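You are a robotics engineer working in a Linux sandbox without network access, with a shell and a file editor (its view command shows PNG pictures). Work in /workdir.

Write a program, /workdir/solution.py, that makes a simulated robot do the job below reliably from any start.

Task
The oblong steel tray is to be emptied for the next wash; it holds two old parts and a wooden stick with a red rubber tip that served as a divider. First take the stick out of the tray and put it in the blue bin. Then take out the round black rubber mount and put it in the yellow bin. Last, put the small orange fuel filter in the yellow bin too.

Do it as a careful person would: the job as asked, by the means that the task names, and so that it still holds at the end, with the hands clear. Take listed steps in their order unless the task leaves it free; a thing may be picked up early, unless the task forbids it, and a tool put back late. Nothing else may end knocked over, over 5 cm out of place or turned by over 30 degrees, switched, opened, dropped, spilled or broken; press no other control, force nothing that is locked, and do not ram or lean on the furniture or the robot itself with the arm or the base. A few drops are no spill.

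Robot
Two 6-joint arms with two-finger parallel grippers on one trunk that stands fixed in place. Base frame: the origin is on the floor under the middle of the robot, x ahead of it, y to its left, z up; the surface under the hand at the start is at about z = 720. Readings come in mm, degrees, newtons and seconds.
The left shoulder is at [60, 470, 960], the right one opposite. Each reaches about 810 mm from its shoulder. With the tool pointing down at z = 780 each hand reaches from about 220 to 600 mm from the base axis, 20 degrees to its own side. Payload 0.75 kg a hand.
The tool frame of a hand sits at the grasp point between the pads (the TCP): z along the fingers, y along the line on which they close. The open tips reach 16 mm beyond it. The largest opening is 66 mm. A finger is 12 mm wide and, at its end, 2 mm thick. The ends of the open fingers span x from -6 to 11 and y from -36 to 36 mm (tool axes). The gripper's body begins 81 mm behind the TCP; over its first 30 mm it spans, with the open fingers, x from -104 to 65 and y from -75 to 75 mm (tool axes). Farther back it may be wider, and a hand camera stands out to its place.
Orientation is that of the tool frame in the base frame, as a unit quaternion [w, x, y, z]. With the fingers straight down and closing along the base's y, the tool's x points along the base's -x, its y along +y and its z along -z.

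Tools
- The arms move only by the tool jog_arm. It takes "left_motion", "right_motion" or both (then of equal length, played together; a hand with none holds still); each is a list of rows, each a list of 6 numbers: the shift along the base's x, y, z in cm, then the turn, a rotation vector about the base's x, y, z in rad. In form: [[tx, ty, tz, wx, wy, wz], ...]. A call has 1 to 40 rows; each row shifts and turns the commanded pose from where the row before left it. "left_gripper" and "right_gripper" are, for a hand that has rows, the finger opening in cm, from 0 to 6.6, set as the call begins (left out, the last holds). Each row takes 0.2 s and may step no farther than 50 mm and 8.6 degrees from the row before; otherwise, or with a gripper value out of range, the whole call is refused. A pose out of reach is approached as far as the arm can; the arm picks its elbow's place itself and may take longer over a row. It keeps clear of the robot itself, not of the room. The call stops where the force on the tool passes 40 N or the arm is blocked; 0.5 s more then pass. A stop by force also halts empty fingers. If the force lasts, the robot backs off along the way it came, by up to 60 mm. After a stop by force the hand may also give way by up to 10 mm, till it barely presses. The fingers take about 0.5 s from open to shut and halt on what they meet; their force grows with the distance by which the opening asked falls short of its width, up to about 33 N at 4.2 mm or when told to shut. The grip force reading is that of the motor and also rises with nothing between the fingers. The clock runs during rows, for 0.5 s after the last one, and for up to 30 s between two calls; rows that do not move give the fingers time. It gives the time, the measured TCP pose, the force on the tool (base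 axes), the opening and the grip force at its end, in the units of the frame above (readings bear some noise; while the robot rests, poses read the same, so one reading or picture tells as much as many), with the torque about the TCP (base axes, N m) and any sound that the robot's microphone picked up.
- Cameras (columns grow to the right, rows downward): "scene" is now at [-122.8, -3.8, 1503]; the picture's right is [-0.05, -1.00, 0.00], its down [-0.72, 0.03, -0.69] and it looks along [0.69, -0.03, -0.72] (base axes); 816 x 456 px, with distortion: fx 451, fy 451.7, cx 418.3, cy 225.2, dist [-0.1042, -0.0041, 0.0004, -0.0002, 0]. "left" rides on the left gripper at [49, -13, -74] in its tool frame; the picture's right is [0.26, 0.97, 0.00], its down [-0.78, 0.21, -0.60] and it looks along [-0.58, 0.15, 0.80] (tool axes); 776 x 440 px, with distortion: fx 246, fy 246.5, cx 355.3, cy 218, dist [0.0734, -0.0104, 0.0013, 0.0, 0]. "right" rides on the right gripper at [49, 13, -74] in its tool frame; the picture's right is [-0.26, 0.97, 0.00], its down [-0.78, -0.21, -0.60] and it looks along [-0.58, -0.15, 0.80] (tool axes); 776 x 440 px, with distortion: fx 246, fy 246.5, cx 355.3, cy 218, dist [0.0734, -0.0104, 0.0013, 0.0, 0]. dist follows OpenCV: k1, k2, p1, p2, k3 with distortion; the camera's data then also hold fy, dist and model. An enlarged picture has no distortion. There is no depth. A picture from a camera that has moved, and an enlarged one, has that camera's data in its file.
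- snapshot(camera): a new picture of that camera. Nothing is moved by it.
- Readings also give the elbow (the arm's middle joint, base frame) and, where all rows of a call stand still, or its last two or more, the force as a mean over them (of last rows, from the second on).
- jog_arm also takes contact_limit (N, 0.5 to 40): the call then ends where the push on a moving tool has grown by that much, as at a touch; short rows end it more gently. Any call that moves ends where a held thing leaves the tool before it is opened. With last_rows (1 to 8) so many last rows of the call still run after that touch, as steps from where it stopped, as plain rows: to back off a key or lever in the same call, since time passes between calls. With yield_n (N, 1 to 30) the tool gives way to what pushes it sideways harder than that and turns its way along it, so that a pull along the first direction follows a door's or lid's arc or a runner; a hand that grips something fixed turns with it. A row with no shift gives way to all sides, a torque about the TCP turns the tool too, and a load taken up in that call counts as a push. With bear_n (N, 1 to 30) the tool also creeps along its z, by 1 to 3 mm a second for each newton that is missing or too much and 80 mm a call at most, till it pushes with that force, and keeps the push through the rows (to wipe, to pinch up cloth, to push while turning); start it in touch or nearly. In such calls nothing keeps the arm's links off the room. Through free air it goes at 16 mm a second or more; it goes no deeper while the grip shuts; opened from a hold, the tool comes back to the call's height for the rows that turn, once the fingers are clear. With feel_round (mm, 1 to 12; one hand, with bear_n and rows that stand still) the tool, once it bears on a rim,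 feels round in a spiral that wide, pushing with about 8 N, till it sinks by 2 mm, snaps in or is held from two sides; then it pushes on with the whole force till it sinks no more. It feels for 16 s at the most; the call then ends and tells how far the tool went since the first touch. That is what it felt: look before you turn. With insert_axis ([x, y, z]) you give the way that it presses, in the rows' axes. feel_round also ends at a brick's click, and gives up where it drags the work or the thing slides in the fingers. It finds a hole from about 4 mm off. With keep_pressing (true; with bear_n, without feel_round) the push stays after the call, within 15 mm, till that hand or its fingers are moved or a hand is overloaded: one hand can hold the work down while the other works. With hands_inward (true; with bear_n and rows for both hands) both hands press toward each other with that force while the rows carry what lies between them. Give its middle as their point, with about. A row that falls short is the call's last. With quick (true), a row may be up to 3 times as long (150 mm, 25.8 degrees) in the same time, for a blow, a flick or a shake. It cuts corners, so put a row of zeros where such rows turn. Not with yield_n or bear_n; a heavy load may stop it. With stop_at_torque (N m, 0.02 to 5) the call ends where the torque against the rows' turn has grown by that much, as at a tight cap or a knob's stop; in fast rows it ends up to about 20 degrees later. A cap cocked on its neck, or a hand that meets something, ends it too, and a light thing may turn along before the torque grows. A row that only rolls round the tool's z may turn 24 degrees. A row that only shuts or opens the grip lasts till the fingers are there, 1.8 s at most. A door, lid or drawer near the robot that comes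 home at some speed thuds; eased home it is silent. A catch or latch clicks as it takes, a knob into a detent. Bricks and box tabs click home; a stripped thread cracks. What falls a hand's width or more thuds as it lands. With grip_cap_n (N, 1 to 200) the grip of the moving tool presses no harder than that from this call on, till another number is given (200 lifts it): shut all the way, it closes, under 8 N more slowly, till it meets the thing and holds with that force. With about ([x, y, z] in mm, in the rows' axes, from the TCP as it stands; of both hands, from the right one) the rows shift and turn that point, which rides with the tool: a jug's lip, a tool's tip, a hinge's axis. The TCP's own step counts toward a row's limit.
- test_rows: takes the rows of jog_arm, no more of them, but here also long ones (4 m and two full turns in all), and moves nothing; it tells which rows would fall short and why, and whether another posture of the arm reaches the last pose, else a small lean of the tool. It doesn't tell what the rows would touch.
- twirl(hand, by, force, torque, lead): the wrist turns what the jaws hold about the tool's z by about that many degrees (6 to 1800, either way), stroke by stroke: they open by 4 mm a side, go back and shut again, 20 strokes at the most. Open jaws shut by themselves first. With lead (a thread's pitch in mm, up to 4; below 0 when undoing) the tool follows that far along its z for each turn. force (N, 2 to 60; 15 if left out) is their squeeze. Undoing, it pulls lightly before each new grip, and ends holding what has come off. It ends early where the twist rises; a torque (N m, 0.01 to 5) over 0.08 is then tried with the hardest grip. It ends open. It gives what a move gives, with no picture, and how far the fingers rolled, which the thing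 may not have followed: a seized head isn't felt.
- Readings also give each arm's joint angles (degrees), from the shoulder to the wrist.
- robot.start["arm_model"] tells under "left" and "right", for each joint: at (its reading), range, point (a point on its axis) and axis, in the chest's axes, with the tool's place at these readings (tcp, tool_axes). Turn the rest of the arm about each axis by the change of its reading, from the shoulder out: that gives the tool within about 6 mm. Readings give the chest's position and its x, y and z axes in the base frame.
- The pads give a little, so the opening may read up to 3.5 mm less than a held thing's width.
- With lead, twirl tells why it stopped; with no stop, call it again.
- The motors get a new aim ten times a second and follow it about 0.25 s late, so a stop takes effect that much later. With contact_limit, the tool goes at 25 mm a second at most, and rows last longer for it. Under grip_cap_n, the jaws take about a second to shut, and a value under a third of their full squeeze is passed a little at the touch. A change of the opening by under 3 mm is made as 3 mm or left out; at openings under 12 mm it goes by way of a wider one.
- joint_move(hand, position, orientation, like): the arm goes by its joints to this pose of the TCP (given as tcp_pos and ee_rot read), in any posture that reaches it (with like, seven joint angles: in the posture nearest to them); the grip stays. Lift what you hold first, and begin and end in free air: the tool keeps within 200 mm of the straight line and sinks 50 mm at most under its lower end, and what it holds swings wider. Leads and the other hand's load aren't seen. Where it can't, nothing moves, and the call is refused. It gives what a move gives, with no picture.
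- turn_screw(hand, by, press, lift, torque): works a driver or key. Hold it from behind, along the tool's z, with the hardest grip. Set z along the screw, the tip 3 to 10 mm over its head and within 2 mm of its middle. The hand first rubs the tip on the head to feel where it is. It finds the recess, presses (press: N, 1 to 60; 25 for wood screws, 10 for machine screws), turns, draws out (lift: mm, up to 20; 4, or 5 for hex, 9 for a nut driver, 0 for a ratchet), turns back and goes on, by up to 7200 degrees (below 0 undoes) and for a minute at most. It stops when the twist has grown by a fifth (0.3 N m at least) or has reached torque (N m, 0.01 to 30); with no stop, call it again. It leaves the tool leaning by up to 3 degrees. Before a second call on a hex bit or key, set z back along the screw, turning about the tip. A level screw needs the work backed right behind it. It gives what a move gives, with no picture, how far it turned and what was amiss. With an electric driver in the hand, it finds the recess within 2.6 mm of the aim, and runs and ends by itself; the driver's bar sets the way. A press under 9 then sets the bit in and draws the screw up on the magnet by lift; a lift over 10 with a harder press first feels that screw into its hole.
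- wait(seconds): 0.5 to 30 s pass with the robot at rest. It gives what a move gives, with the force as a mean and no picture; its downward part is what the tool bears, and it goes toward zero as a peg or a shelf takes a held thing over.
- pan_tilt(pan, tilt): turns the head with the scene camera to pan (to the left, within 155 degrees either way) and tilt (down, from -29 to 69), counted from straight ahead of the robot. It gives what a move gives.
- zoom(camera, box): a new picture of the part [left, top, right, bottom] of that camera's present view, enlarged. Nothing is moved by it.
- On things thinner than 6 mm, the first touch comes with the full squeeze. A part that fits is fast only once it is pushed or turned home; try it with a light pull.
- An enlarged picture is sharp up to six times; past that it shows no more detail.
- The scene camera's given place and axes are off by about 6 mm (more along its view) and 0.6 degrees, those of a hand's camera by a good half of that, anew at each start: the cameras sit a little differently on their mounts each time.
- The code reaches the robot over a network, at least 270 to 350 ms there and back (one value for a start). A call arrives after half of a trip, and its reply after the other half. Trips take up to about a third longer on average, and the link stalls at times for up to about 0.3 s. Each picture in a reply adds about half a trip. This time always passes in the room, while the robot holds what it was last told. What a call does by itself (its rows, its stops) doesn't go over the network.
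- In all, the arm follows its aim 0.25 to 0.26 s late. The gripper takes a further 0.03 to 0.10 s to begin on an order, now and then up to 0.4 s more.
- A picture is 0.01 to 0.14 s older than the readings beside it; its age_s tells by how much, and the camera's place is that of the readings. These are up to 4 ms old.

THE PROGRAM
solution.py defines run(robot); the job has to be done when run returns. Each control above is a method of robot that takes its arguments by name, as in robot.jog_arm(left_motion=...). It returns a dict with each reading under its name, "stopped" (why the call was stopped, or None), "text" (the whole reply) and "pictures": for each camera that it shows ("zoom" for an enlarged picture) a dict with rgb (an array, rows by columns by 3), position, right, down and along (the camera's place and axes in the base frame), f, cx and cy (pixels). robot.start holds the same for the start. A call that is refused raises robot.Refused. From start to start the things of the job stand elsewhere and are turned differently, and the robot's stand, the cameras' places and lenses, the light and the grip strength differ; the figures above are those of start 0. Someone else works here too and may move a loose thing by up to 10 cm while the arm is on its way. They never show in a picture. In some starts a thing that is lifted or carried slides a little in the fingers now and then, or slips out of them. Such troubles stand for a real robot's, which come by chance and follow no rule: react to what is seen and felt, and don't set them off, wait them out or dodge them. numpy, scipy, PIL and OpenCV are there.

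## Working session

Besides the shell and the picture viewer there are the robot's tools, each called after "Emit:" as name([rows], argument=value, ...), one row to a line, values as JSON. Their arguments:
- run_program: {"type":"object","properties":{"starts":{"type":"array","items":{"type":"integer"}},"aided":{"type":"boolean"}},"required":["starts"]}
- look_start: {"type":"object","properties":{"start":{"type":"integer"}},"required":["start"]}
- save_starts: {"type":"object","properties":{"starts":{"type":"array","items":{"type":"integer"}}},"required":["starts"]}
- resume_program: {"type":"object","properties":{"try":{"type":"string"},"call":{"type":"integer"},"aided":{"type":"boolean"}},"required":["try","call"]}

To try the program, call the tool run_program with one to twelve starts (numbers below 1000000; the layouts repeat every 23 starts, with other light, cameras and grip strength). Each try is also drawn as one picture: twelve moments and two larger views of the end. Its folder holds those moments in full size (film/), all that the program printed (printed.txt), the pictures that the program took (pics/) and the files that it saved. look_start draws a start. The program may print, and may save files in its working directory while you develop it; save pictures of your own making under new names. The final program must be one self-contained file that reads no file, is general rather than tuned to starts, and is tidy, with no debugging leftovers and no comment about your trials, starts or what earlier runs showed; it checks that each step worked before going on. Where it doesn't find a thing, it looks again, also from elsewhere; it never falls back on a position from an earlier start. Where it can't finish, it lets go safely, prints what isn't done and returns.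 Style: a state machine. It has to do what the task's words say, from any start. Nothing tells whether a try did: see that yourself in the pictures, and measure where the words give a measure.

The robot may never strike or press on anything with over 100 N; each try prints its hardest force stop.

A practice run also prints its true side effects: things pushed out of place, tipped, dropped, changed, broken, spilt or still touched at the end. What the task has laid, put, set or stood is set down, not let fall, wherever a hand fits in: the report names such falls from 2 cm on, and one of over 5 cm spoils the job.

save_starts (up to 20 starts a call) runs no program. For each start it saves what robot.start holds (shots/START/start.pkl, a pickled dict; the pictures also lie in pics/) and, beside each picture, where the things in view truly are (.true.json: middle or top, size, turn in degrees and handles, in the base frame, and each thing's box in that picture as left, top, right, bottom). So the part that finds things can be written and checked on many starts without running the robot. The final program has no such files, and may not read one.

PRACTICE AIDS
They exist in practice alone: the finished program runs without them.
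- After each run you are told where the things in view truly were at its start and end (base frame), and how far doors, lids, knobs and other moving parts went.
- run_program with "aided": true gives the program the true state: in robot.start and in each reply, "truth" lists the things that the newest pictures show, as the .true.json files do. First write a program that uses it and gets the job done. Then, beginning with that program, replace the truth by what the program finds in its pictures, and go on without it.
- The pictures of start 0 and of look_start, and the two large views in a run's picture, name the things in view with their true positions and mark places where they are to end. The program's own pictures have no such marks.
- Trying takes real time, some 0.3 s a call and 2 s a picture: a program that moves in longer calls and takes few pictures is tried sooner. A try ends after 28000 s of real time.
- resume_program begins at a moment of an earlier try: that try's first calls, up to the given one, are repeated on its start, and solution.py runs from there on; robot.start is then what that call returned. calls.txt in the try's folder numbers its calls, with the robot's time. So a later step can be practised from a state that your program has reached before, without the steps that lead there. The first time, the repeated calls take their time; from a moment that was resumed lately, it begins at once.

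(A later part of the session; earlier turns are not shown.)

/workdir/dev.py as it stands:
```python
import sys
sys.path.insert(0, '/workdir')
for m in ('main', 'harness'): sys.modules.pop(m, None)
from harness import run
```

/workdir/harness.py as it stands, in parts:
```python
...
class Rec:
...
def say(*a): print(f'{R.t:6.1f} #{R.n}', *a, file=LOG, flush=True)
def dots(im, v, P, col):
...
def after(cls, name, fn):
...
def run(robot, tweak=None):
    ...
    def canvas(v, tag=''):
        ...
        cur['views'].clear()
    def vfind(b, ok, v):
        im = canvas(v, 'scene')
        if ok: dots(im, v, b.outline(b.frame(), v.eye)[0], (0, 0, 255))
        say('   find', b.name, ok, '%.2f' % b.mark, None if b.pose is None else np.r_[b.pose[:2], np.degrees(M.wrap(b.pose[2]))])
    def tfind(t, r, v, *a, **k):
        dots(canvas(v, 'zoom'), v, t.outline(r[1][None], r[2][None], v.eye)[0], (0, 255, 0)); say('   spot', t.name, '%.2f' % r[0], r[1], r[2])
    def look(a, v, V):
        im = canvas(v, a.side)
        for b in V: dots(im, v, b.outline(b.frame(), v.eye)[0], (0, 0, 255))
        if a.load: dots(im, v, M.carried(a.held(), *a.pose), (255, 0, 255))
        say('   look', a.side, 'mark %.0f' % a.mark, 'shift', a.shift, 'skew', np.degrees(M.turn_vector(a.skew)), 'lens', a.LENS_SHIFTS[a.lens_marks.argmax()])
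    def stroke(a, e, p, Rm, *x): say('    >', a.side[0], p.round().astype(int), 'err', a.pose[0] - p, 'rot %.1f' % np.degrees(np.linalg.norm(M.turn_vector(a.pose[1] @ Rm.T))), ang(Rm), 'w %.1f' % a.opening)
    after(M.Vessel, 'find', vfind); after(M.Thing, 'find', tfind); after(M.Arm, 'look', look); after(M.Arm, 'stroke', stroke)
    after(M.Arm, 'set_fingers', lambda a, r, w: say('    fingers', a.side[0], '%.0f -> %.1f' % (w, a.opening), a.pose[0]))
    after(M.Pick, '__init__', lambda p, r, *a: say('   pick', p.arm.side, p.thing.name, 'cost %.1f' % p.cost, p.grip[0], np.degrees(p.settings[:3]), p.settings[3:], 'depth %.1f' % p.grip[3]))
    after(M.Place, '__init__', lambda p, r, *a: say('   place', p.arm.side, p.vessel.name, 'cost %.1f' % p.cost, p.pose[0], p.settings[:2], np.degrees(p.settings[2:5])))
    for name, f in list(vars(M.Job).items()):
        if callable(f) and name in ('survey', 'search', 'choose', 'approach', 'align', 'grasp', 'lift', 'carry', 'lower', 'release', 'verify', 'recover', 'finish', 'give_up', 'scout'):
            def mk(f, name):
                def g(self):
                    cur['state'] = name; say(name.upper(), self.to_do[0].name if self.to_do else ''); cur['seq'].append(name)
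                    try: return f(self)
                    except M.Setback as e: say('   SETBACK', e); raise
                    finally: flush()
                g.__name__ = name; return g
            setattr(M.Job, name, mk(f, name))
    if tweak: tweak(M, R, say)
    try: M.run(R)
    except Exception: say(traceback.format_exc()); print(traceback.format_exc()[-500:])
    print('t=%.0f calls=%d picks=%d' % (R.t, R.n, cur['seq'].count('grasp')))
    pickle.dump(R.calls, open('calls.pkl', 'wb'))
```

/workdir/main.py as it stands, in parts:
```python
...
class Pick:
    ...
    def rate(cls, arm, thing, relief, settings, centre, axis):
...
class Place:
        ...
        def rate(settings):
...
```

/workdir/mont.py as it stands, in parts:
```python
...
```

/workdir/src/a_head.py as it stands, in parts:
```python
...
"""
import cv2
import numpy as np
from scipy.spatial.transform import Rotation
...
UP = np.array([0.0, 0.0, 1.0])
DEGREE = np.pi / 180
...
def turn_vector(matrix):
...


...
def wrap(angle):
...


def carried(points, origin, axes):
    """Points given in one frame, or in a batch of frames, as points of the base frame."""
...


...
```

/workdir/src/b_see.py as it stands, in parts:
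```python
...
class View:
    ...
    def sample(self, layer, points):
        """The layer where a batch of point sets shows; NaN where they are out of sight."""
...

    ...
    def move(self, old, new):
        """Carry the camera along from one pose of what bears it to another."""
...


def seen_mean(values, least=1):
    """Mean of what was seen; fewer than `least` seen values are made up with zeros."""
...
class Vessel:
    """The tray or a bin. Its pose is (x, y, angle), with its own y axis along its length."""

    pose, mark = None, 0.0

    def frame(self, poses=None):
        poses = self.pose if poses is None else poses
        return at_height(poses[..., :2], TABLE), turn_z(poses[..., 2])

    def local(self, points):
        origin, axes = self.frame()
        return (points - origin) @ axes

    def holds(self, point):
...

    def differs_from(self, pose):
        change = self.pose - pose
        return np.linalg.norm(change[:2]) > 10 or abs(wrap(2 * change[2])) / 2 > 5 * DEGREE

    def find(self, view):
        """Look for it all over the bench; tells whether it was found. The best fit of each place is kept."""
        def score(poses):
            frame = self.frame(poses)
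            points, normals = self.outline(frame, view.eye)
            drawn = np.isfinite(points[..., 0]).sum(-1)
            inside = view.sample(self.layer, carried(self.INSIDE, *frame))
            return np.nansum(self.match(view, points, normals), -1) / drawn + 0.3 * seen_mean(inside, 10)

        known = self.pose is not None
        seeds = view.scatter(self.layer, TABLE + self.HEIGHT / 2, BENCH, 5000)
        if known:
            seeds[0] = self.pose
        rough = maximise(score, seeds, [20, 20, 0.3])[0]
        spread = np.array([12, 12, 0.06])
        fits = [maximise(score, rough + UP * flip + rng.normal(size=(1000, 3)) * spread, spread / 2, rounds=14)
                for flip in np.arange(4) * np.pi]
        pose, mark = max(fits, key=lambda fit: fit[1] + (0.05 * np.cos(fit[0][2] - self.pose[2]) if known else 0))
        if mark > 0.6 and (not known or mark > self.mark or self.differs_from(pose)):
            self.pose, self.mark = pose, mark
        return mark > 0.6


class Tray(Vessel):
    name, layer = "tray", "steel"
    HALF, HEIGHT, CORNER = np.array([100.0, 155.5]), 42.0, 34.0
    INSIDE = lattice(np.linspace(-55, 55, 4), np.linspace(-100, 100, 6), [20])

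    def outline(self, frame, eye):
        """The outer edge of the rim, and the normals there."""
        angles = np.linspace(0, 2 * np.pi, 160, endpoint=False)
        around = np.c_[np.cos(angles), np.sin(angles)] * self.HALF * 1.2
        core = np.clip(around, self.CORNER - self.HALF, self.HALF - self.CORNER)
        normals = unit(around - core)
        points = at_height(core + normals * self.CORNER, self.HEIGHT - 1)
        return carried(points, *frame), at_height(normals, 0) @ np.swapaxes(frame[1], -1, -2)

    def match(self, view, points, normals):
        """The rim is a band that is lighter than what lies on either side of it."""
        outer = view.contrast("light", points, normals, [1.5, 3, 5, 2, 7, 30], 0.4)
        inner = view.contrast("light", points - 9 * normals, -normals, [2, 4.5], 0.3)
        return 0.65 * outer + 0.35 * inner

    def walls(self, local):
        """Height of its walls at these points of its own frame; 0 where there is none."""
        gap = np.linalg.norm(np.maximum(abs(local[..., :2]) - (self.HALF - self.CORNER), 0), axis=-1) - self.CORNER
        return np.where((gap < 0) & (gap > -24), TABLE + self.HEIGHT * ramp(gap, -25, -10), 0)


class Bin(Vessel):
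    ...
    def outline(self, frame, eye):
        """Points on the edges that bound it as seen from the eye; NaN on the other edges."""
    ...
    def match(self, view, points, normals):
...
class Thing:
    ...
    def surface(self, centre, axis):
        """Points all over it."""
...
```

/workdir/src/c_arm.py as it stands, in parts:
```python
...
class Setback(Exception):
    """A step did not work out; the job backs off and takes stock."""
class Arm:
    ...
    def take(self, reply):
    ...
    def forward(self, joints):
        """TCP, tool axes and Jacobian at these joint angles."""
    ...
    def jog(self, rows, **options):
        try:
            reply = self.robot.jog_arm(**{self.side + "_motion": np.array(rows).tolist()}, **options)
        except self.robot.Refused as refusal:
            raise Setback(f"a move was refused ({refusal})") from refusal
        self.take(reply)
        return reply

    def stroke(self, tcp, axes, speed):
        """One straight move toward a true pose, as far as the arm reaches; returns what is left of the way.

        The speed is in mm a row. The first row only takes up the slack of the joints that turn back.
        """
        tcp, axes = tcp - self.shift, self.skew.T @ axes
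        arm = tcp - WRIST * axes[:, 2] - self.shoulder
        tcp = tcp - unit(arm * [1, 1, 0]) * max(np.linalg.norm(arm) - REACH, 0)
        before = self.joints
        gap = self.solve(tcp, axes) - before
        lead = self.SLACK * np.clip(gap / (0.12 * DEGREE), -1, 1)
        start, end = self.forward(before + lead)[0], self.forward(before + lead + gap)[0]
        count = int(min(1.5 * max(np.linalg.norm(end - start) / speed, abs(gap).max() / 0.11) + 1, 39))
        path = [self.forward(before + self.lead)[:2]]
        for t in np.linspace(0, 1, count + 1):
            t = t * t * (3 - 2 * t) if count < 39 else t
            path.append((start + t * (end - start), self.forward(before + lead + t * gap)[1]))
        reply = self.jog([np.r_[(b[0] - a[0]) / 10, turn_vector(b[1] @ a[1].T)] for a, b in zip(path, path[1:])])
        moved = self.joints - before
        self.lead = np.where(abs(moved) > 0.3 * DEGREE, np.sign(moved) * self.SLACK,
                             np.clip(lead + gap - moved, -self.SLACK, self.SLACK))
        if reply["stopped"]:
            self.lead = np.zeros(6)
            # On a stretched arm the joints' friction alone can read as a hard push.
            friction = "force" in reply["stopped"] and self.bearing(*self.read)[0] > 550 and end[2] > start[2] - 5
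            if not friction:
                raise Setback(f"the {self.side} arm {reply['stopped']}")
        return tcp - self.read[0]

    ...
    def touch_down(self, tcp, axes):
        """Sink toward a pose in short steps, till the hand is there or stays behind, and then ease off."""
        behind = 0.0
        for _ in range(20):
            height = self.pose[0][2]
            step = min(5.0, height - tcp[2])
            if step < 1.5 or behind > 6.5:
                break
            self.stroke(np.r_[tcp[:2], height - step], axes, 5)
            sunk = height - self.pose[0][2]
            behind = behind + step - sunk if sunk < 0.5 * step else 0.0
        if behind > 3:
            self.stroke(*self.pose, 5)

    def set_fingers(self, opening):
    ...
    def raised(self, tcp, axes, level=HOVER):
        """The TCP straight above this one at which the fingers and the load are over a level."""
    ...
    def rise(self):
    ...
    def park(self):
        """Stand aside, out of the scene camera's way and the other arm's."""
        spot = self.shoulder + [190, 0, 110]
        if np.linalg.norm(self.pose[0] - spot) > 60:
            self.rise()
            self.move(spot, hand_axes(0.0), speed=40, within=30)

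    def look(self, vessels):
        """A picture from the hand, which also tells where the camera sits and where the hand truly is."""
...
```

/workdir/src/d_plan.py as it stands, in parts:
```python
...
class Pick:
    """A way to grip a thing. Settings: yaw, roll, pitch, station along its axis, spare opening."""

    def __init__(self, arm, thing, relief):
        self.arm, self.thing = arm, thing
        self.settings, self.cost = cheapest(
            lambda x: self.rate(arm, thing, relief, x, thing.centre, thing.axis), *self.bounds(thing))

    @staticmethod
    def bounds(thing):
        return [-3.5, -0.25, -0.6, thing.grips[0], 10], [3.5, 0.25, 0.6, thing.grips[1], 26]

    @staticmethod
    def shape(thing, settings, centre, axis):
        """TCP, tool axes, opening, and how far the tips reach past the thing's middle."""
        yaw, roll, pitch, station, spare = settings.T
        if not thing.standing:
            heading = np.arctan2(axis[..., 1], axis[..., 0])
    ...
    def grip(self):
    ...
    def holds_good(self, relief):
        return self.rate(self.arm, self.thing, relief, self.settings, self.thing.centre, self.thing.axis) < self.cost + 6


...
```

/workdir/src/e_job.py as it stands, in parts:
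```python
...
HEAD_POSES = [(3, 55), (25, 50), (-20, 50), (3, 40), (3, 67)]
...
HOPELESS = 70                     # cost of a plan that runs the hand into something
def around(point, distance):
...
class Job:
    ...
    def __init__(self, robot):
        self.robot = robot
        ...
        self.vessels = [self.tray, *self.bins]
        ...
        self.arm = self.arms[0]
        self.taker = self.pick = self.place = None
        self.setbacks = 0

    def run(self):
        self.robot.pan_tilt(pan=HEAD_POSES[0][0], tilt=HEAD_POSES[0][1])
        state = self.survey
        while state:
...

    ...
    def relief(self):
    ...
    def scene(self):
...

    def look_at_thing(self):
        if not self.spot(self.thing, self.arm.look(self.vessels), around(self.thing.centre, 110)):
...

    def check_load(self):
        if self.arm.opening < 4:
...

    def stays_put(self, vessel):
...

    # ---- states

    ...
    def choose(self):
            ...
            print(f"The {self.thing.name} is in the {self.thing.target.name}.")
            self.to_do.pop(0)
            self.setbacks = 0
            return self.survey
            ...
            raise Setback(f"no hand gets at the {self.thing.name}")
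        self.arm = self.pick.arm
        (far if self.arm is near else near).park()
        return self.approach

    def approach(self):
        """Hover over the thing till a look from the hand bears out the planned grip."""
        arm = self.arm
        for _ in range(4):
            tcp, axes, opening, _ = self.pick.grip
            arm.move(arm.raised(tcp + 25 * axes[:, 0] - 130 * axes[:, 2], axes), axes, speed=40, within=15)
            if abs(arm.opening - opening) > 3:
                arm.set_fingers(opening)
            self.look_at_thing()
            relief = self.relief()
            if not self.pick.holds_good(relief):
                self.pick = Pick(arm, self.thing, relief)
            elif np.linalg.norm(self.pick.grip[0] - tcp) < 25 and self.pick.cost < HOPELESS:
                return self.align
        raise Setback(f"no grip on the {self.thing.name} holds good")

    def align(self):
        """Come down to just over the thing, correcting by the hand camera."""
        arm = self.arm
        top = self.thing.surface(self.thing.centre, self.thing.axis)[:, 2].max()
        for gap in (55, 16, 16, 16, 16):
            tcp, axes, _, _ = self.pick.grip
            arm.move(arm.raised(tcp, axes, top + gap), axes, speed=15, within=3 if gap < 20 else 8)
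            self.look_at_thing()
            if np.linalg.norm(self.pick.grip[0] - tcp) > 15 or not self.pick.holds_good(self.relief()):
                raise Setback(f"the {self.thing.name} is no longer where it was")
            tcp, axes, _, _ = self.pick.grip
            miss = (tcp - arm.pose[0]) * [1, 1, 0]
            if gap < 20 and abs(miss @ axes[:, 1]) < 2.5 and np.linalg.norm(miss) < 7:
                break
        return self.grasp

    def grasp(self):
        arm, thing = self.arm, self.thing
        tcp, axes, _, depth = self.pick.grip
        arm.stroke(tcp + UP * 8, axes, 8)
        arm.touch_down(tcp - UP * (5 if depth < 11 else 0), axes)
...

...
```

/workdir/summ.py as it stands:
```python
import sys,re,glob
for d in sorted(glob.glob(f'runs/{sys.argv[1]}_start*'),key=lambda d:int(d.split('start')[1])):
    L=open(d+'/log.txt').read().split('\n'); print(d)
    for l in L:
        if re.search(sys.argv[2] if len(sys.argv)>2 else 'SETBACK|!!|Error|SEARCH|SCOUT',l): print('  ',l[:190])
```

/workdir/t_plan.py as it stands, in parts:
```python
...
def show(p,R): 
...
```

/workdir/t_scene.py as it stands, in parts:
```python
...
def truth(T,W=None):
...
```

```bash
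cd /workdir && grep -v "    > " runs/008_start3/log.txt | cut -c1-170 | sed -n 151,215p; ls runs/008_start3/ov | tr '\n' ' ' | cut -c1-2500
```

```text
 237.6 #118      truth mount [458.0, 381.0, 754.0] yaw -75.0 tilt 6
 239.0 #119      truth mount [460.0, 382.0, 749.0] yaw -74.0 tilt 6
 240.5 #120      truth mount [461.0, 381.0, 746.0] yaw -75.0 tilt 6
 243.3 #122      truth mount [462.0, 383.0, 744.0] yaw -75.0 tilt 1
 244.6 #123 RELEASE rubber mount
 246.2 #124     fingers l 66 -> 65.7 [451.4 388.7 748.6]
 251.5 #126 VERIFY rubber mount
 253.1 #127     fingers l 66 -> 65.7 [450.2 388.8 896.6]
 254.7 #129    look left mark 36 shift [-5.   1.9  1.1] skew [-2.1  0.9  6.2] lens [ 3.  0. -6.]
 254.7 #129    spot rubber mount 0.60 [452.3 385.8 744. ] [0. 0. 1.]
 254.7 #129 SCOUT rubber mount
 259.2 #131    look left mark 33 shift [-6.1  1.6  1.4] skew [-2.1  0.6  6.1] lens [ 3.  0. -6.]
 259.2 #131    spot rubber mount 0.72 [452.4 385.4 744. ] [0. 0. 1.]
 264.7 #134    look left mark 12 shift [-6.1  1.6  1.4] skew [-2.1  0.6  6.1] lens [ 3.  0. -6.]
 264.7 #134    spot rubber mount 0.45 [748.6 311.3 750. ] [ 0. -1.  0.]
 268.7 #136    look left mark 14 shift [-6.1  1.6  1.4] skew [-2.1  0.6  6.1] lens [ 3.  0. -6.]
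 268.7 #136    spot rubber mount 0.78 [443.9 582.4 750. ] [-1.  -0.1  0. ]
 268.7 #136 CHOOSE rubber mount
 268.7 #136    pick left rubber mount cost 3.6 [443.3 582.9 754.9] [70.7 -6.2 -6.1] [ 0. 26.] depth 11.0
 268.7 #136    pick right rubber mount cost 1515.6 [441.1 581.2 754. ] [  1.9  14.  -34.4] [ 0. 26.] depth 11.0
 268.7 #136 APPROACH rubber mount
 272.8 #138    look left mark 9 shift [-6.1  1.6  1.4] skew [-2.1  0.6  6.1] lens [ 2.  0. -4.]
 272.8 #138    spot rubber mount 0.78 [346.7 657.8 750. ] [0.9 0.4 0. ]
 276.2 #140    look left mark 8 shift [-6.1  1.6  1.4] skew [-2.1  0.6  6.1] lens [ 2.  0. -4.]
 276.2 #140    spot rubber mount 0.54 [351.4 671.  750. ] [1.  0.2 0. ]
 276.2 #140    SETBACK the hand does not see the rubber mount
 276.2 #140 RECOVER rubber mount
 276.2 #140 SURVEY rubber mount
 280.7 #142    find tray True 0.93 [415.3  58.3  89.9]
 280.7 #142    find blue bin True 1.13 [ 344.8 -244.8 -118.4]
 280.7 #142    find yellow bin True 1.10 [448.6 412.5 121.4]
 280.7 #143    spot rubber mount 0.52 [353.9 -36.9 750. ] [0. 1. 0.]
 280.7 #143    spot fuel filter 0.97 [380.2  28.6 732.5] [1. 0. 0.]
 280.7 #143 SEARCH rubber mount
 280.7 #145    spot rubber mount 0.62 [ 334.7 -360.1  750. ] [-0.6 -0.8  0. ]
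 280.7 #146    spot rubber mount 0.62 [257.5 -28.7 744. ] [0. 0. 1.]
 280.7 #147    spot rubber mount 0.71 [343.8 299.9 744. ] [0. 0. 1.]
 280.7 #148    spot rubber mount 0.75 [ 625.8 -485.   750. ] [-0. -1.  0.]
 280.7 #149    spot rubber mount 0.69 [ 672.4 -132.5  750. ] [0.2 1.  0. ]
 280.7 #150    spot rubber mount 0.67 [718.7 587.7 750. ] [ 0.5 -0.8  0. ]
 280.7 #150 SCOUT rubber mount
 292.0 #152    look left mark 30 shift [-6.8  1.1  1.1] skew [-1.9  0.6  5.9] lens [ 2.  0. -4.]
 292.0 #152    spot rubber mount 0.72 [452.4 384.7 744. ] [0. 0. 1.]
 296.6 #154    look left mark 13 shift [-6.8  1.1  1.1] skew [-1.9  0.6  5.9] lens [ 2.  0. -4.]
 296.6 #154    spot rubber mount 0.46 [749.3 312.1 750. ] [-0.4  0.9  0. ]
 300.5 #156    look left mark 15 shift [-6.8  1.1  1.1] skew [-1.9  0.6  5.9] lens [ 2.  0. -4.]
 300.5 #156    spot rubber mount 0.79 [445.4 582.9 750. ] [1.  0.2 0. ]
 300.5 #156 CHOOSE rubber mount
 300.5 #156    pick left rubber mount cost 3.8 [444.6 583.4 754.9] [19.4 -7.5 -6.7] [ 0. 26.] depth 11.0
 300.5 #156    pick right rubber mount cost 1543.6 [442.8 581.2 754. ] [ 38.4  14.3 -34.4] [ 0. 26.] depth 11.0
 300.5 #156 APPROACH rubber mount
 304.6 #158    look left mark 8 shift [-6.8  1.1  1.1] skew [-1.9  0.6  5.9] lens [ 2.  0. -4.]
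 304.6 #158    spot rubber mount 0.81 [346.  670.2 750. ] [0.9 0.4 0. ]
 308.3 #160    look left mark 8 shift [-6.8  1.1  1.1] skew [-1.9  0.6  5.9] lens [ 2.  0. -4.]
 308.3 #160    spot rubber mount 0.52 [350.7 671.9 750. ] [1.  0.2 0. ]
 308.3 #160    SETBACK the hand does not see the rubber mount
 308.3 #160 RECOVER rubber mount
 308.3 #160 SURVEY rubber mount
 313.0 #162    find tray True 0.93 [415.3  58.3  89.9]
 313.0 #162    find blue bin True 1.13 [ 344.8 -244.8 -118.4]
 313.0 #162    find yellow bin True 1.10 [448.6 412.5 121.4]
 313.0 #163    spot rubber mount 0.51 [355.  -36.2 750. ] [ 0.1 -1.   0. ]
 313.0 #163    spot fuel filter 0.97 [380.1  28.6 732.5] [1. 0. 0.]
 313.0 #163 SEARCH rubber mount
 313.0 #165    spot rubber mount 0.61 [ 208.1 -189.9  744. ] [0. 0. 1.]
004_survey_scene.jpg 005_survey_zoom.jpg 009_approach_left.jpg 011_align_left.jpg 013_align_left.jpg 023_lower_scene.jpg 024_lower_left.jpg 026_lower_scene.jpg 027_lower_left.jpg 039_survey_scene.jpg 040_survey_zoom.jpg 044_approach_right.jpg 046_align_right.jpg 050_survey_scene.jpg 051_survey_zoom.jpg 053_approach_right.jpg 055_align_right.jpg 058_align_right.jpg 069_lower_scene.jpg 071_lower_scene.jpg 072_lower_right.jpg 074_lower_scene.jpg 075_lower_right.jpg 077_lower_scene.jpg 078_lower_right.jpg 090_verify_right.jpg 092_survey_scene.jpg 093_survey_zoom.jpg 097_approach_left.jpg 099_align_left.jpg 101_align_left.jpg 109_lower_scene.jpg 110_lower_left.jpg 112_lower_scene.jpg 113_lower_left.jpg 115_lower_scene.jpg 116_lower_left.jpg 129_verify_left.jpg 131_scout_left.jpg 134_scout_left.jpg 136_scout_left.jpg 138_approach_left.jpg 140_approach_left.jpg 142_survey_scene.jpg 143_survey_zoom.jpg 145_search_zoom.jpg 146_search_zoom.jpg 147_search_zoom.jpg 148_search_zoom.jpg 149_search_zoom.jpg 150_search_zoom.jpg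 152_scout_left.jpg 154_scout_left.jpg 156_scout_left.jpg 158_approach_left.jpg 160_approach_left.jpg 162_survey_scene.jpg 163_survey_zoom.jpg 165_search_zoom.jpg 166_search_zoom.jpg 167_search_zoom.jpg 168_search_zoom.jpg 169_search_zoom.jpg 170_search_zoom.jpg 172_scout_left.jpg 174_scout_left.jpg 176_scout_left.jpg 178_approach_left.jpg 180_approach_left.jpg 182_approach_left.jpg 184_survey_scene.jpg 185_survey_zoom.jpg 187_search_zoom.jpg 188_search_zoom.jpg 189_search_zoom.jpg 190_search_zoom.jpg 191_search_zoom.jpg 192_search_zoom.jpg 194_scout_left.jpg 196_scout_left.jpg 198_scout_left.jpg 200_approach_left.jpg 202_approach_left.jpg 204_survey_scene.jpg 205_survey_zoom.jpg 207_search_zoom.jpg 208_search_zoom.jpg 209_search_zoom.jpg 210_search_zoom.jpg 211_search_zoom.jpg 212_search_zoom.jpg 214_scout_left.jpg 216_scout_left.jpg 218_scout_left.jpg 220_approach_left.jpg 222_survey_scene.jpg 223_survey_zoom.jpg 225_search_zoom.jpg 226_search_zoom.jpg 227_search_zoom.jpg 228_search_zoom.jpg 229_search_zoom.jpg 230_search_zoom.jpg 232_scout_left.jpg 234_scout_left.jpg 236_scout_left.jpg 238_approach_left.jpg 240_approach_left.jpg 242_survey_scene.jpg 243_survey_zoom.jpg 245_search_zoom.jpg 246_search_zoom.jpg 247_search_zoom.jpg 248_search_zoom.jpg 249_search_zoom.jpg 250_search_zoom.jpg 252_scout_left.jpg 254_scout_left.jpg 256_scout_left.jpg 258_approach_left.jpg 260_approach_left.jpg 262_approach_left.jpg 264_survey_scene.jpg 265_survey_zoom.jp
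```

```bash
cd /workdir && d=runs/008_start3/ov; python mont.py $d/129_verify_left.jpg $d/131_scout_left.jpg $d/136_scout_left.jpg $d/138_approach_left.jpg -c 2 -w 776
```

```text
(no output)
```

View /workdir/v/m.png

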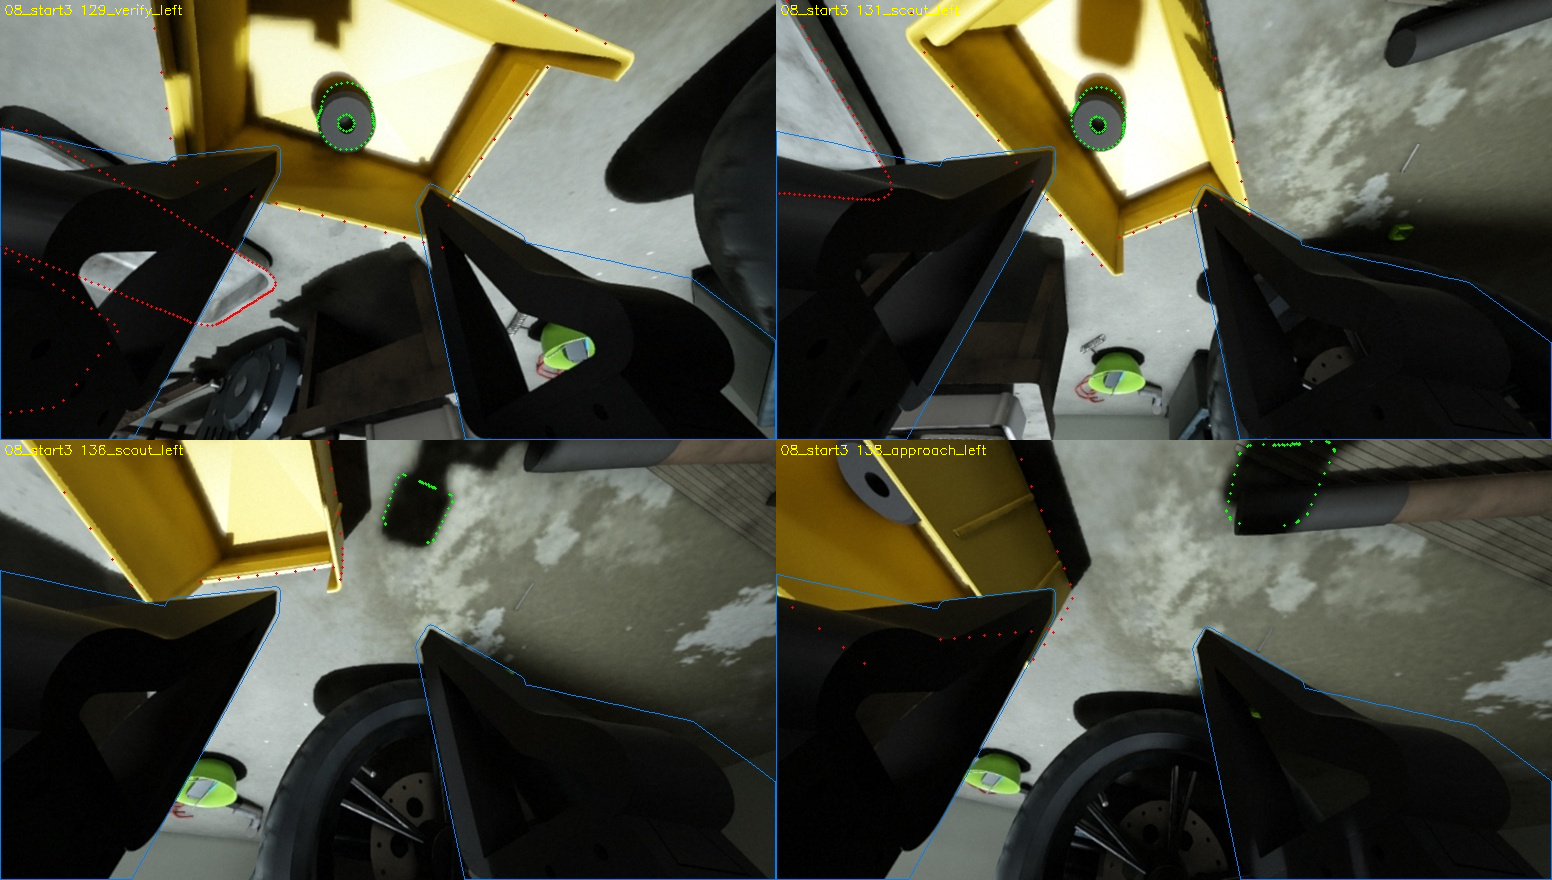

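```bash
cd /workdir && ls runs/008_start3/pics | head -8; ls runs/008_start3; du -sh runs; df -h /workdir | tail -1; python summ.py 008 'VERIFY' >/dev/null; for d in runs/008_start{1,5,6,8}; do grep -A8 VERIFY $d/log.txt | grep spot | cut -c1-100; done; grep -B3 -A3 "SETBACK" runs/008_start1/log.txt | grep -v "  > " | cut -c1-150; sed -n '/GRASP stick/,/CARRY/p' runs/008_start3/log.txt | head -24 | cut -c1-150
```

```text
000_left.json
000_left.png
000_right.json
000_right.png
000_scene.json
000_scene.png
005_scene.json
005_scene.png
calls.pkl
calls.txt
film
film.png
log.txt
ov
pics
printed.txt
solution.py
898M	runs
/dev/vda        252G  2.4G   79G   3% /
 205.3 #95    spot stick 0.99 [ 364.5 -118.6  733.5] [-1.   0.1  0. ]
 311.4 #145    spot rubber mount 0.81 [563.7 356.3 744. ] [0. 0. 1.]
 401.9 #190    spot fuel filter 0.66 [495.8 352.6 732.5] [-1.  -0.2  0. ]
 154.9 #78    spot stick 1.08 [ 438.7 -216.7  733.5] [ 0.4 -0.9  0. ]
 231.1 #116    spot rubber mount 0.90 [535.7 235.5 744. ] [0. 0. 1.]
 314.9 #161    spot fuel filter 0.69 [534.1 288.9 732.5] [0. 1. 0.]
 164.8 #84    spot stick 1.11 [ 333.3 -249.7  733.5] [ 0.6 -0.8  0. ]
 246.4 #124    spot rubber mount 0.86 [509.3 307.1 744. ] [0. 0. 1.]
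 331.3 #168    spot fuel filter 0.55 [531.3 383.9 732.5] [ 0.7 -0.7  0. ]
  84.5 #44    spot stick 1.04 [ 376.  -213.3  733.5] [1. 0. 0.]
 159.2 #82    spot rubber mount 0.84 [417.4 272.7 744. ] [0. 0. 1.]
 241.0 #125    spot fuel filter 0.62 [511.4 218.1 732.5] [-0.5 -0.9  0. ]
 112.4 #49    look right mark 62 shift [-15.4   3.2  -2.2] skew [-4.6 -4.1  5.6] lens [1. 2. 3.]
 112.4 #49    spot stick 0.99 [409.8 110.8 733.5] [-0.8 -0.5  0. ]
 112.4 #49    SETBACK the stick is no longer where it was
 112.4 #49 RECOVER stick
 117.1 #50 SURVEY stick
--
 124.0 #54    pick right stick cost 11.1 [368.8  80.1 741.4] [-200.5   -0.8   20.5] [45.1 26. ] depth 7.6
 124.0 #54    pick left stick cost 0.8 [446.7 130.3 740.8] [115.2   1.5  -2.7] [-45.  26.] depth 8.7
 124.0 #54 APPROACH stick
 124.0 #54    SETBACK a move was refused (row 14 steps farther than a row can; nothing moved)
 124.0 #54 RECOVER stick
 124.0 #54 SURVEY stick
 124.0 #55    find tray True 1.04 [460.3 101.4 -90.6]
--
 231.2 #106      truth mount [572.0, 136.0, 744.0] yaw -90.0 tilt 0
 231.2 #106    look left mark 39 shift [-16.9 -10.7   0.6] skew [-0.  -4.1 -4.5] lens [ 3. -1. -3.]
 231.2 #106    spot rubber mount 0.85 [559.9 130.1 744. ] [0. 0. 1.]
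 231.2 #106    SETBACK the rubber mount is no longer where it was
 231.2 #106 RECOVER rubber mount
 235.3 #107 SURVEY rubber mount
  28.6 #13 GRASP stick
  32.3 #14     > l [412  87 749] err [ 0.6  0.3 -0.4] rot 0.5 yaw -0 lean 4 w 39.0
  33.7 #15     > l [412  87 744] err [-1.2  0.6  0.3] rot 0.4 yaw -0 lean 4 w 39.0
  35.1 #16     > l [412  87 739] err [ 1.9 -0.9  4.2] rot 0.6 yaw -0 lean 4 w 39.1
  36.5 #17     > l [412  87 738] err [ 2.4 -1.4  4.9] rot 0.5 yaw -0 lean 4 w 39.7
  37.8 #18     > l [414  86 743] err [0.  0.1 0. ] rot 0.1 yaw -0 lean 5 w 39.2
  39.6 #19      truth mount [472.0, 18.0, 744.0] yaw -90.0 tilt 0
  39.6 #19      truth tray [421.0, 56.0, 741.0] yaw -90.0 tilt 0
  39.6 #19     fingers l 0 -> 12.9 [414.8  86.2 743.4]
  39.6 #19 CARRY stick
 123.8 #58 GRASP stick
 127.3 #59     > r [343  72 751] err [1.5 2.7 1.3] rot 0.7 yaw 15 lean 19 w 39.0
 128.8 #60     > r [343  72 747] err [ 0.1 -1.8 -1. ] rot 0.3 yaw 15 lean 19 w 39.0
 130.2 #61     > r [343  72 741] err [-0.2  1.   3.3] rot 0.1 yaw 15 lean 19 w 39.1
 131.6 #62      truth stick [399.0, 85.0, 732.0] yaw -74.0 tilt 91
 131.6 #62     > r [343  72 739] err [-0.4  1.   5. ] rot 0.5 yaw 15 lean 19 w 39.0
 132.8 #63     > r [342  73 744] err [-0.3 -0.1 -0.1] rot 0.3 yaw 15 lean 19 w 38.9
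 134.7 #64     fingers r 0 -> 12.9 [341.8  72.7 744.1]
 134.7 #64 CARRY stick
```

```bash
cd /workdir && python - <<'EOF'
import re
def sub(path, old, new):
    s = open(path).read(); assert s.count(old) == 1, (path, old[:60], s.count(old)); open(path, 'w').write(s.replace(old, new))

# ---- stroke
sub('src/c_arm.py', '''        start, end = self.forward(before + lead)[0], self.forward(before + lead + gap)[0]
        count = int(min(1.5 * max(np.linalg.norm(end - start) / speed, abs(gap).max() / 0.11) + 1, 39))
        path = [self.forward(before + self.lead)[:2]]
        for t in np.linspace(0, 1, count + 1):
            t = t * t * (3 - 2 * t) if count < 39 else t
            path.append((start + t * (end - start), self.forward(before + lead + t * gap)[1]))
        reply = self.jog([np.r_[(b[0] - a[0]) / 10, turn_vector(b[1] @ a[1].T)] for a, b in zip(path, path[1:])])
''', '''        start, end = self.forward(before + lead)[0], self.forward(before + lead + gap)[0]

        def steps(shares):
            path = [(start + t * (end - start), self.forward(before + lead + t * gap)[1]) for t in shares]
            path = [self.forward(before + self.lead)[:2], *path]
            return np.array([np.r_[(b[0] - a[0]) / 10, turn_vector(b[1] @ a[1].T)] for a, b in zip(path, path[1:])])

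        swing = 10 * np.linalg.norm(steps(np.linspace(0, 1, 11))[1:, 3:], axis=1).max()
        shares = np.linspace(0, 1, int(1.5 * max(np.linalg.norm(end - start) / speed, swing / 0.13)) + 2)
        reply = self.jog(steps(shares ** 2 * (3 - 2 * shares)))
''')
sub('src/c_arm.py', '''        try:
            reply = self.robot.jog_arm(**{self.side + "_motion": np.array(rows).tolist()}, **options)
        except self.robot.Refused as refusal:
            raise Setback(f"a move was refused ({refusal})") from refusal
        self.take(reply)
        return reply
''', '''        for part in np.array_split(rows, (len(rows) + 39) // 40):
            try:
                reply = self.robot.jog_arm(**{self.side + "_motion": part.tolist()}, **options)
            except self.robot.Refused as refusal:
                raise Setback(f"a move was refused ({refusal})") from refusal
            self.take(reply)
            if reply["stopped"]:
                break
        return reply
''')
sub('src/c_arm.py', '''            self.stroke(*self.pose, 5)
''', '''            self.stroke(self.pose[0] + UP, self.pose[1], 5)
''')

# ---- vessels
sub('src/b_see.py', '''    def find(self, view):
        """Look for it all over the bench; tells whether it was found. The best fit of each place is kept."""
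        def score(poses):
            frame = self.frame(poses)
            points, normals = self.outline(frame, view.eye)
            drawn = np.isfinite(points[..., 0]).sum(-1)
            inside = view.sample(self.layer, carried(self.INSIDE, *frame))
            return np.nansum(self.match(view, points, normals), -1) / drawn + 0.3 * seen_mean(inside, 10)

        known = self.pose is not None
''', '''    def rate(self, view, poses):
        """Near 1 where its outline and its colour are both in the picture."""
        frame = self.frame(poses)
        points, normals = self.outline(frame, view.eye)
        drawn = np.isfinite(points[..., 0]).sum(-1)
        inside = view.sample(self.layer, carried(self.INSIDE, *frame))
        return np.nansum(self.match(view, points, normals), -1) / drawn + 0.3 * seen_mean(inside, 10)

    def find(self, view):
        """Its best fit on the bench, as (mark, pose)."""
        score = partial(self.rate, view)
        known = self.pose is not None
''')
sub('src/b_see.py', '''        if mark > 0.6 and (not known or mark > self.mark or self.differs_from(pose)):
            self.pose, self.mark = pose, mark
        return mark > 0.6
''', '''        return mark, pose

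    def locate(self, view):
        """Take its place from a clear view; tells whether it was found."""
        mark, pose = self.find(view)
        if mark > 0.6:
            self.pose = pose
        return mark > 0.6

    def follow(self, view):
        """Take its place from a view that the arm may partly block, only if it has clearly been moved."""
        mark, pose = self.find(view)
        change = pose - self.pose
        moved = np.linalg.norm(change[:2]) > 10 or abs(wrap(2 * change[2])) / 2 > 5 * DEGREE
        moved = moved and mark > max(self.rate(view, self.pose[None])[0] + 0.15, 0.5)
        if moved:
            self.pose = pose
        return moved
''')
sub('src/b_see.py', '''    def differs_from(self, pose):
        change = self.pose - pose
        return np.linalg.norm(change[:2]) > 10 or abs(wrap(2 * change[2])) / 2 > 5 * DEGREE

''', '')
sub('src/b_see.py', "    pose, mark = None, 0.0\n", "    pose = None\n")
sub('src/a_head.py', "import cv2\n", "from functools import partial\n\nimport cv2\n")
EOF
grep -n "contents\|stays_put\|watch" src/e_job.py
```

```text
66:    def watch(self, vessels):
68:        contents = [(t, t.target.frame()) for t in self.things if t not in self.to_do]
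78:        for thing, (origin, axes) in contents:
98:    def stays_put(self, vessel):
100:        self.watch([vessel])
112:        close = self.close_up(self.watch(self.vessels), self.tray.region())
215:            self.watch([self.place.vessel])
229:            if not self.stays_put(vessel):
```

```bash
cd /workdir && cat > sub.py <<'EOF'
def sub(path, old, new):
    path = {'a': 'src/a_head.py', 'b': 'src/b_see.py', 'c': 'src/c_arm.py', 'd': 'src/d_plan.py', 'e': 'src/e_job.py'}.get(path, path)
    s = open(path).read(); assert s.count(old) == 1, (path, old[:60], s.count(old)); open(path, 'w').write(s.replace(old, new))
def between(path, a, b, new):
    path = {'a': 'src/a_head.py', 'b': 'src/b_see.py', 'c': 'src/c_arm.py', 'd': 'src/d_plan.py', 'e': 'src/e_job.py'}.get(path, path)
    s = open(path).read(); assert s.count(a) == 1, (path, a, s.count(a)); i = s.index(a); j = s.index(b, i + len(a)); open(path, 'w').write(s[:i] + new + s[j:])
EOF
python - <<'EOF'
from sub import *
between('b', '    def locate(self, view):', '\nclass Tray', '''    def differs_from(self, pose):
        change = self.pose - pose
        return np.linalg.norm(change[:2]) > 10 or abs(wrap(2 * change[2])) / 2 > 5 * DEGREE

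    def settle(self, pose):
        """Take a new pose, together with what has been put into it."""
        spots = [self.local(thing.centre) for thing in self.contents]
        self.pose = pose
        for thing, spot in zip(self.contents, spots):
            thing.centre = carried(spot, *self.frame())[0]

''')
sub('b', "    pose = None\n", "    pose, contents = None, ()\n")
between('e', '    def watch(self, vessels):', '    @staticmethod\n    def spot', '''    def turn_head(self, pose):
        if pose != self.head:
            self.robot.pan_tilt(pan=pose[0], tilt=pose[1])
            self.head = pose

    def watch(self, vessels):
        """Find these vessels with the scene camera, turning the head for those it does not show."""
        missing = list(vessels)
        for head in HEAD_POSES:
            self.turn_head(head)
            view = self.scene()
            for vessel in list(missing):
                mark, pose = vessel.find(view)
                if mark > 0.6:
                    vessel.settle(pose)
                    missing.remove(vessel)
            if not missing:
                self.turn_head(HEAD_POSES[0])
                return view if head == self.head else self.scene()
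        raise Setback(f"the {missing[0].name} is not to be seen")

''')
between('e', '    def stays_put(self, vessel):', '    # ---- states', '''    def check_bin(self, vessel):
        """Make sure that a bin is still where it was, though the arm hides part of it."""
        view = self.scene()
        mark, pose = vessel.find(view)
        if vessel.differs_from(pose) and vessel.rate(view, vessel.pose[None])[0] < max(mark - 0.15, 0.4):
            if mark > 0.8:
                vessel.settle(pose)
            else:
                self.arm.park()
                self.watch([vessel])
            raise Setback(f"the {vessel.name} has been moved")

''')
sub('e', '''            if not self.stays_put(vessel):
                raise Setback(f"the {vessel.name} has been moved")
''', '''            if vessel in self.bins:
                self.check_bin(vessel)
''')
sub('e', '''        self.robot.pan_tilt(pan=HEAD_POSES[0][0], tilt=HEAD_POSES[0][1])
        state''', '''        state''')
sub('e', "self.taker = self.pick = self.place = None", "self.head = self.taker = self.pick = self.place = None")
sub('e', '''            self.to_do.pop(0)
''', '''            self.thing.target.contents += (self.thing,)
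            self.to_do.pop(0)
''')
sub('c', "self.shoulder + [190, 0, 110]", "self.shoulder + [270, 0, 110]")
between('e', '    def look_at_thing(self):', '    def check_load', '''    def look_at_thing(self, leeway):
        """Find the thing from the hand; the planned grip follows it by up to this distance."""
        planned = self.pick.grip[0]
        if not self.spot(self.thing, self.arm.look(self.vessels), around(self.thing.centre, 110)):
            raise Setback(f"the hand does not see the {self.thing.name}")
        if np.linalg.norm(self.pick.grip[0] - planned) > leeway:
            raise Setback(f"the {self.thing.name} is no longer where it was")

''')
between('e', '    def approach(self):', '    def grasp', '''    def approach(self):
        """Hover over the thing and see from the hand whether the planned grip holds good."""
        arm = self.arm
        tcp, axes, opening, _ = self.pick.grip
        arm.rise()
        arm.move(arm.raised(tcp + 25 * axes[:, 0] - 130 * axes[:, 2], axes), axes, speed=40, within=15)
        if abs(arm.opening - opening) > 3:
            arm.set_fingers(opening)
        self.look_at_thing(25 if self.tray.holds(self.thing.centre) else 60)
        return self.align if self.pick.holds_good(self.relief()) else self.replan

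    def align(self):
        """Come down to just over the thing, correcting by the hand camera."""
        arm = self.arm
        top = self.thing.surface(self.thing.centre, self.thing.axis)[:, 2].max()
        for gap in (55, 16, 16, 16, 16):
            tcp, axes, _, _ = self.pick.grip
            arm.move(arm.raised(tcp, axes, top + gap), axes, speed=15, within=3 if gap < 20 else 8)
            self.look_at_thing(15)
            if not self.pick.holds_good(self.relief()):
                return self.replan
            tcp, axes, _, _ = self.pick.grip
            miss = (tcp - arm.pose[0]) * [1, 1, 0]
            if gap < 20 and abs(miss @ axes[:, 1]) < 2.5 and np.linalg.norm(miss) < 7:
                break
        return self.grasp

    def replan(self):
        """Seen from near by, the grip would scrape something: find another."""
        self.pick = Pick(self.arm, self.thing, self.relief())
        self.replans += 1
        if self.pick.cost > HOPELESS or self.replans > 3:
            raise Setback(f"no grip on the {self.thing.name} holds good")
        return self.approach

''')
sub('e', '''        self.arm = self.pick.arm
''', '''        self.arm, self.replans = self.pick.arm, 0
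''')
sub('e', '''        self.setbacks = 0

    def run''', '''        self.setbacks = self.replans = 0

    def run''')
sub('d', '''        return self.rate(self.arm, self.thing, relief, self.settings, self.thing.centre, self.thing.axis) < self.cost + 6
''', '''        cost = self.rate(self.arm, self.thing, relief, self.settings, self.thing.centre, self.thing.axis)
        return cost < self.cost + 12
''')
# harness
sub('harness.py', '''    def vfind(b, ok, v):
        im = canvas(v, 'scene')
        if ok: dots(im, v, b.outline(b.frame(), v.eye)[0], (0, 0, 255))
        say('   find', b.name, ok, '%.2f' % b.mark, None if b.pose is None else np.r_[b.pose[:2], np.degrees(M.wrap(b.pose[2]))])
''', '''    def vfind(b, r, v):
        dots(canvas(v, 'scene'), v, b.outline(b.frame(r[1]), v.eye)[0], (0, 0, 255))
        say('   find', b.name, '%.2f' % r[0], np.r_[r[1][:2], np.degrees(M.wrap(r[1][2]))], '' if b.pose is None else 'old %.2f' % b.rate(v, b.pose[None])[0])
''')
sub('harness.py', '''say('   spot', t.name, '%.2f' % r[0], r[1], r[2])
''', '''say('   spot', t.name, '%.2f' % r[0], r[1], r[2])
        DATA.append(dict(n=R.n, state=cur['state'], thing=t.name, fit=r, region=a[0], truth={k: dict(x) for k, x in R.truth.items()}, eye=v.eye, axes=v.axes, lens=v.lens, dist=v.dist, cast=v.cast,
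                         png=cv2.imencode('.png', v.rgb)[1], mask=np.packbits(np.isnan(v.layers['light'])), vessels=[b.pose for b in cur['job'].vessels]))
''')
sub('harness.py', "cur['state'] = name; say", "cur['state'] = name; cur['job'] = self; say")
sub('harness.py', "'give_up', 'scout')", "'give_up', 'scout', 'replan', 'relook')")
sub('harness.py', "    after(M.Vessel, 'find', vfind);", "    DATA = []; M.print = lambda *a: say('PRINT', *a); after(M.View, '__init__', lambda v, r, p, cast: setattr(v, 'cast', cast))\n    after(M.Vessel, 'find', vfind);")
sub('harness.py', "    pickle.dump(R.calls, open('calls.pkl', 'wb'))", "    pickle.dump(R.calls, open('calls.pkl', 'wb')); pickle.dump(DATA, open('spots.pkl', 'wb'))")
sub('harness.py', "print('t=%.0f calls=%d picks=%d' % (R.t, R.n, cur['seq'].count('grasp')))", "print('t=%.0f picks=%d setbacks=%d left=%d' % (R.t, cur['seq'].count('grasp'), cur['seq'].count('recover'), len(cur['job'].to_do)))")
EOF
./build.sh && python -c "import main" && cp dev.py solution.py
```

```text
(no output)
```

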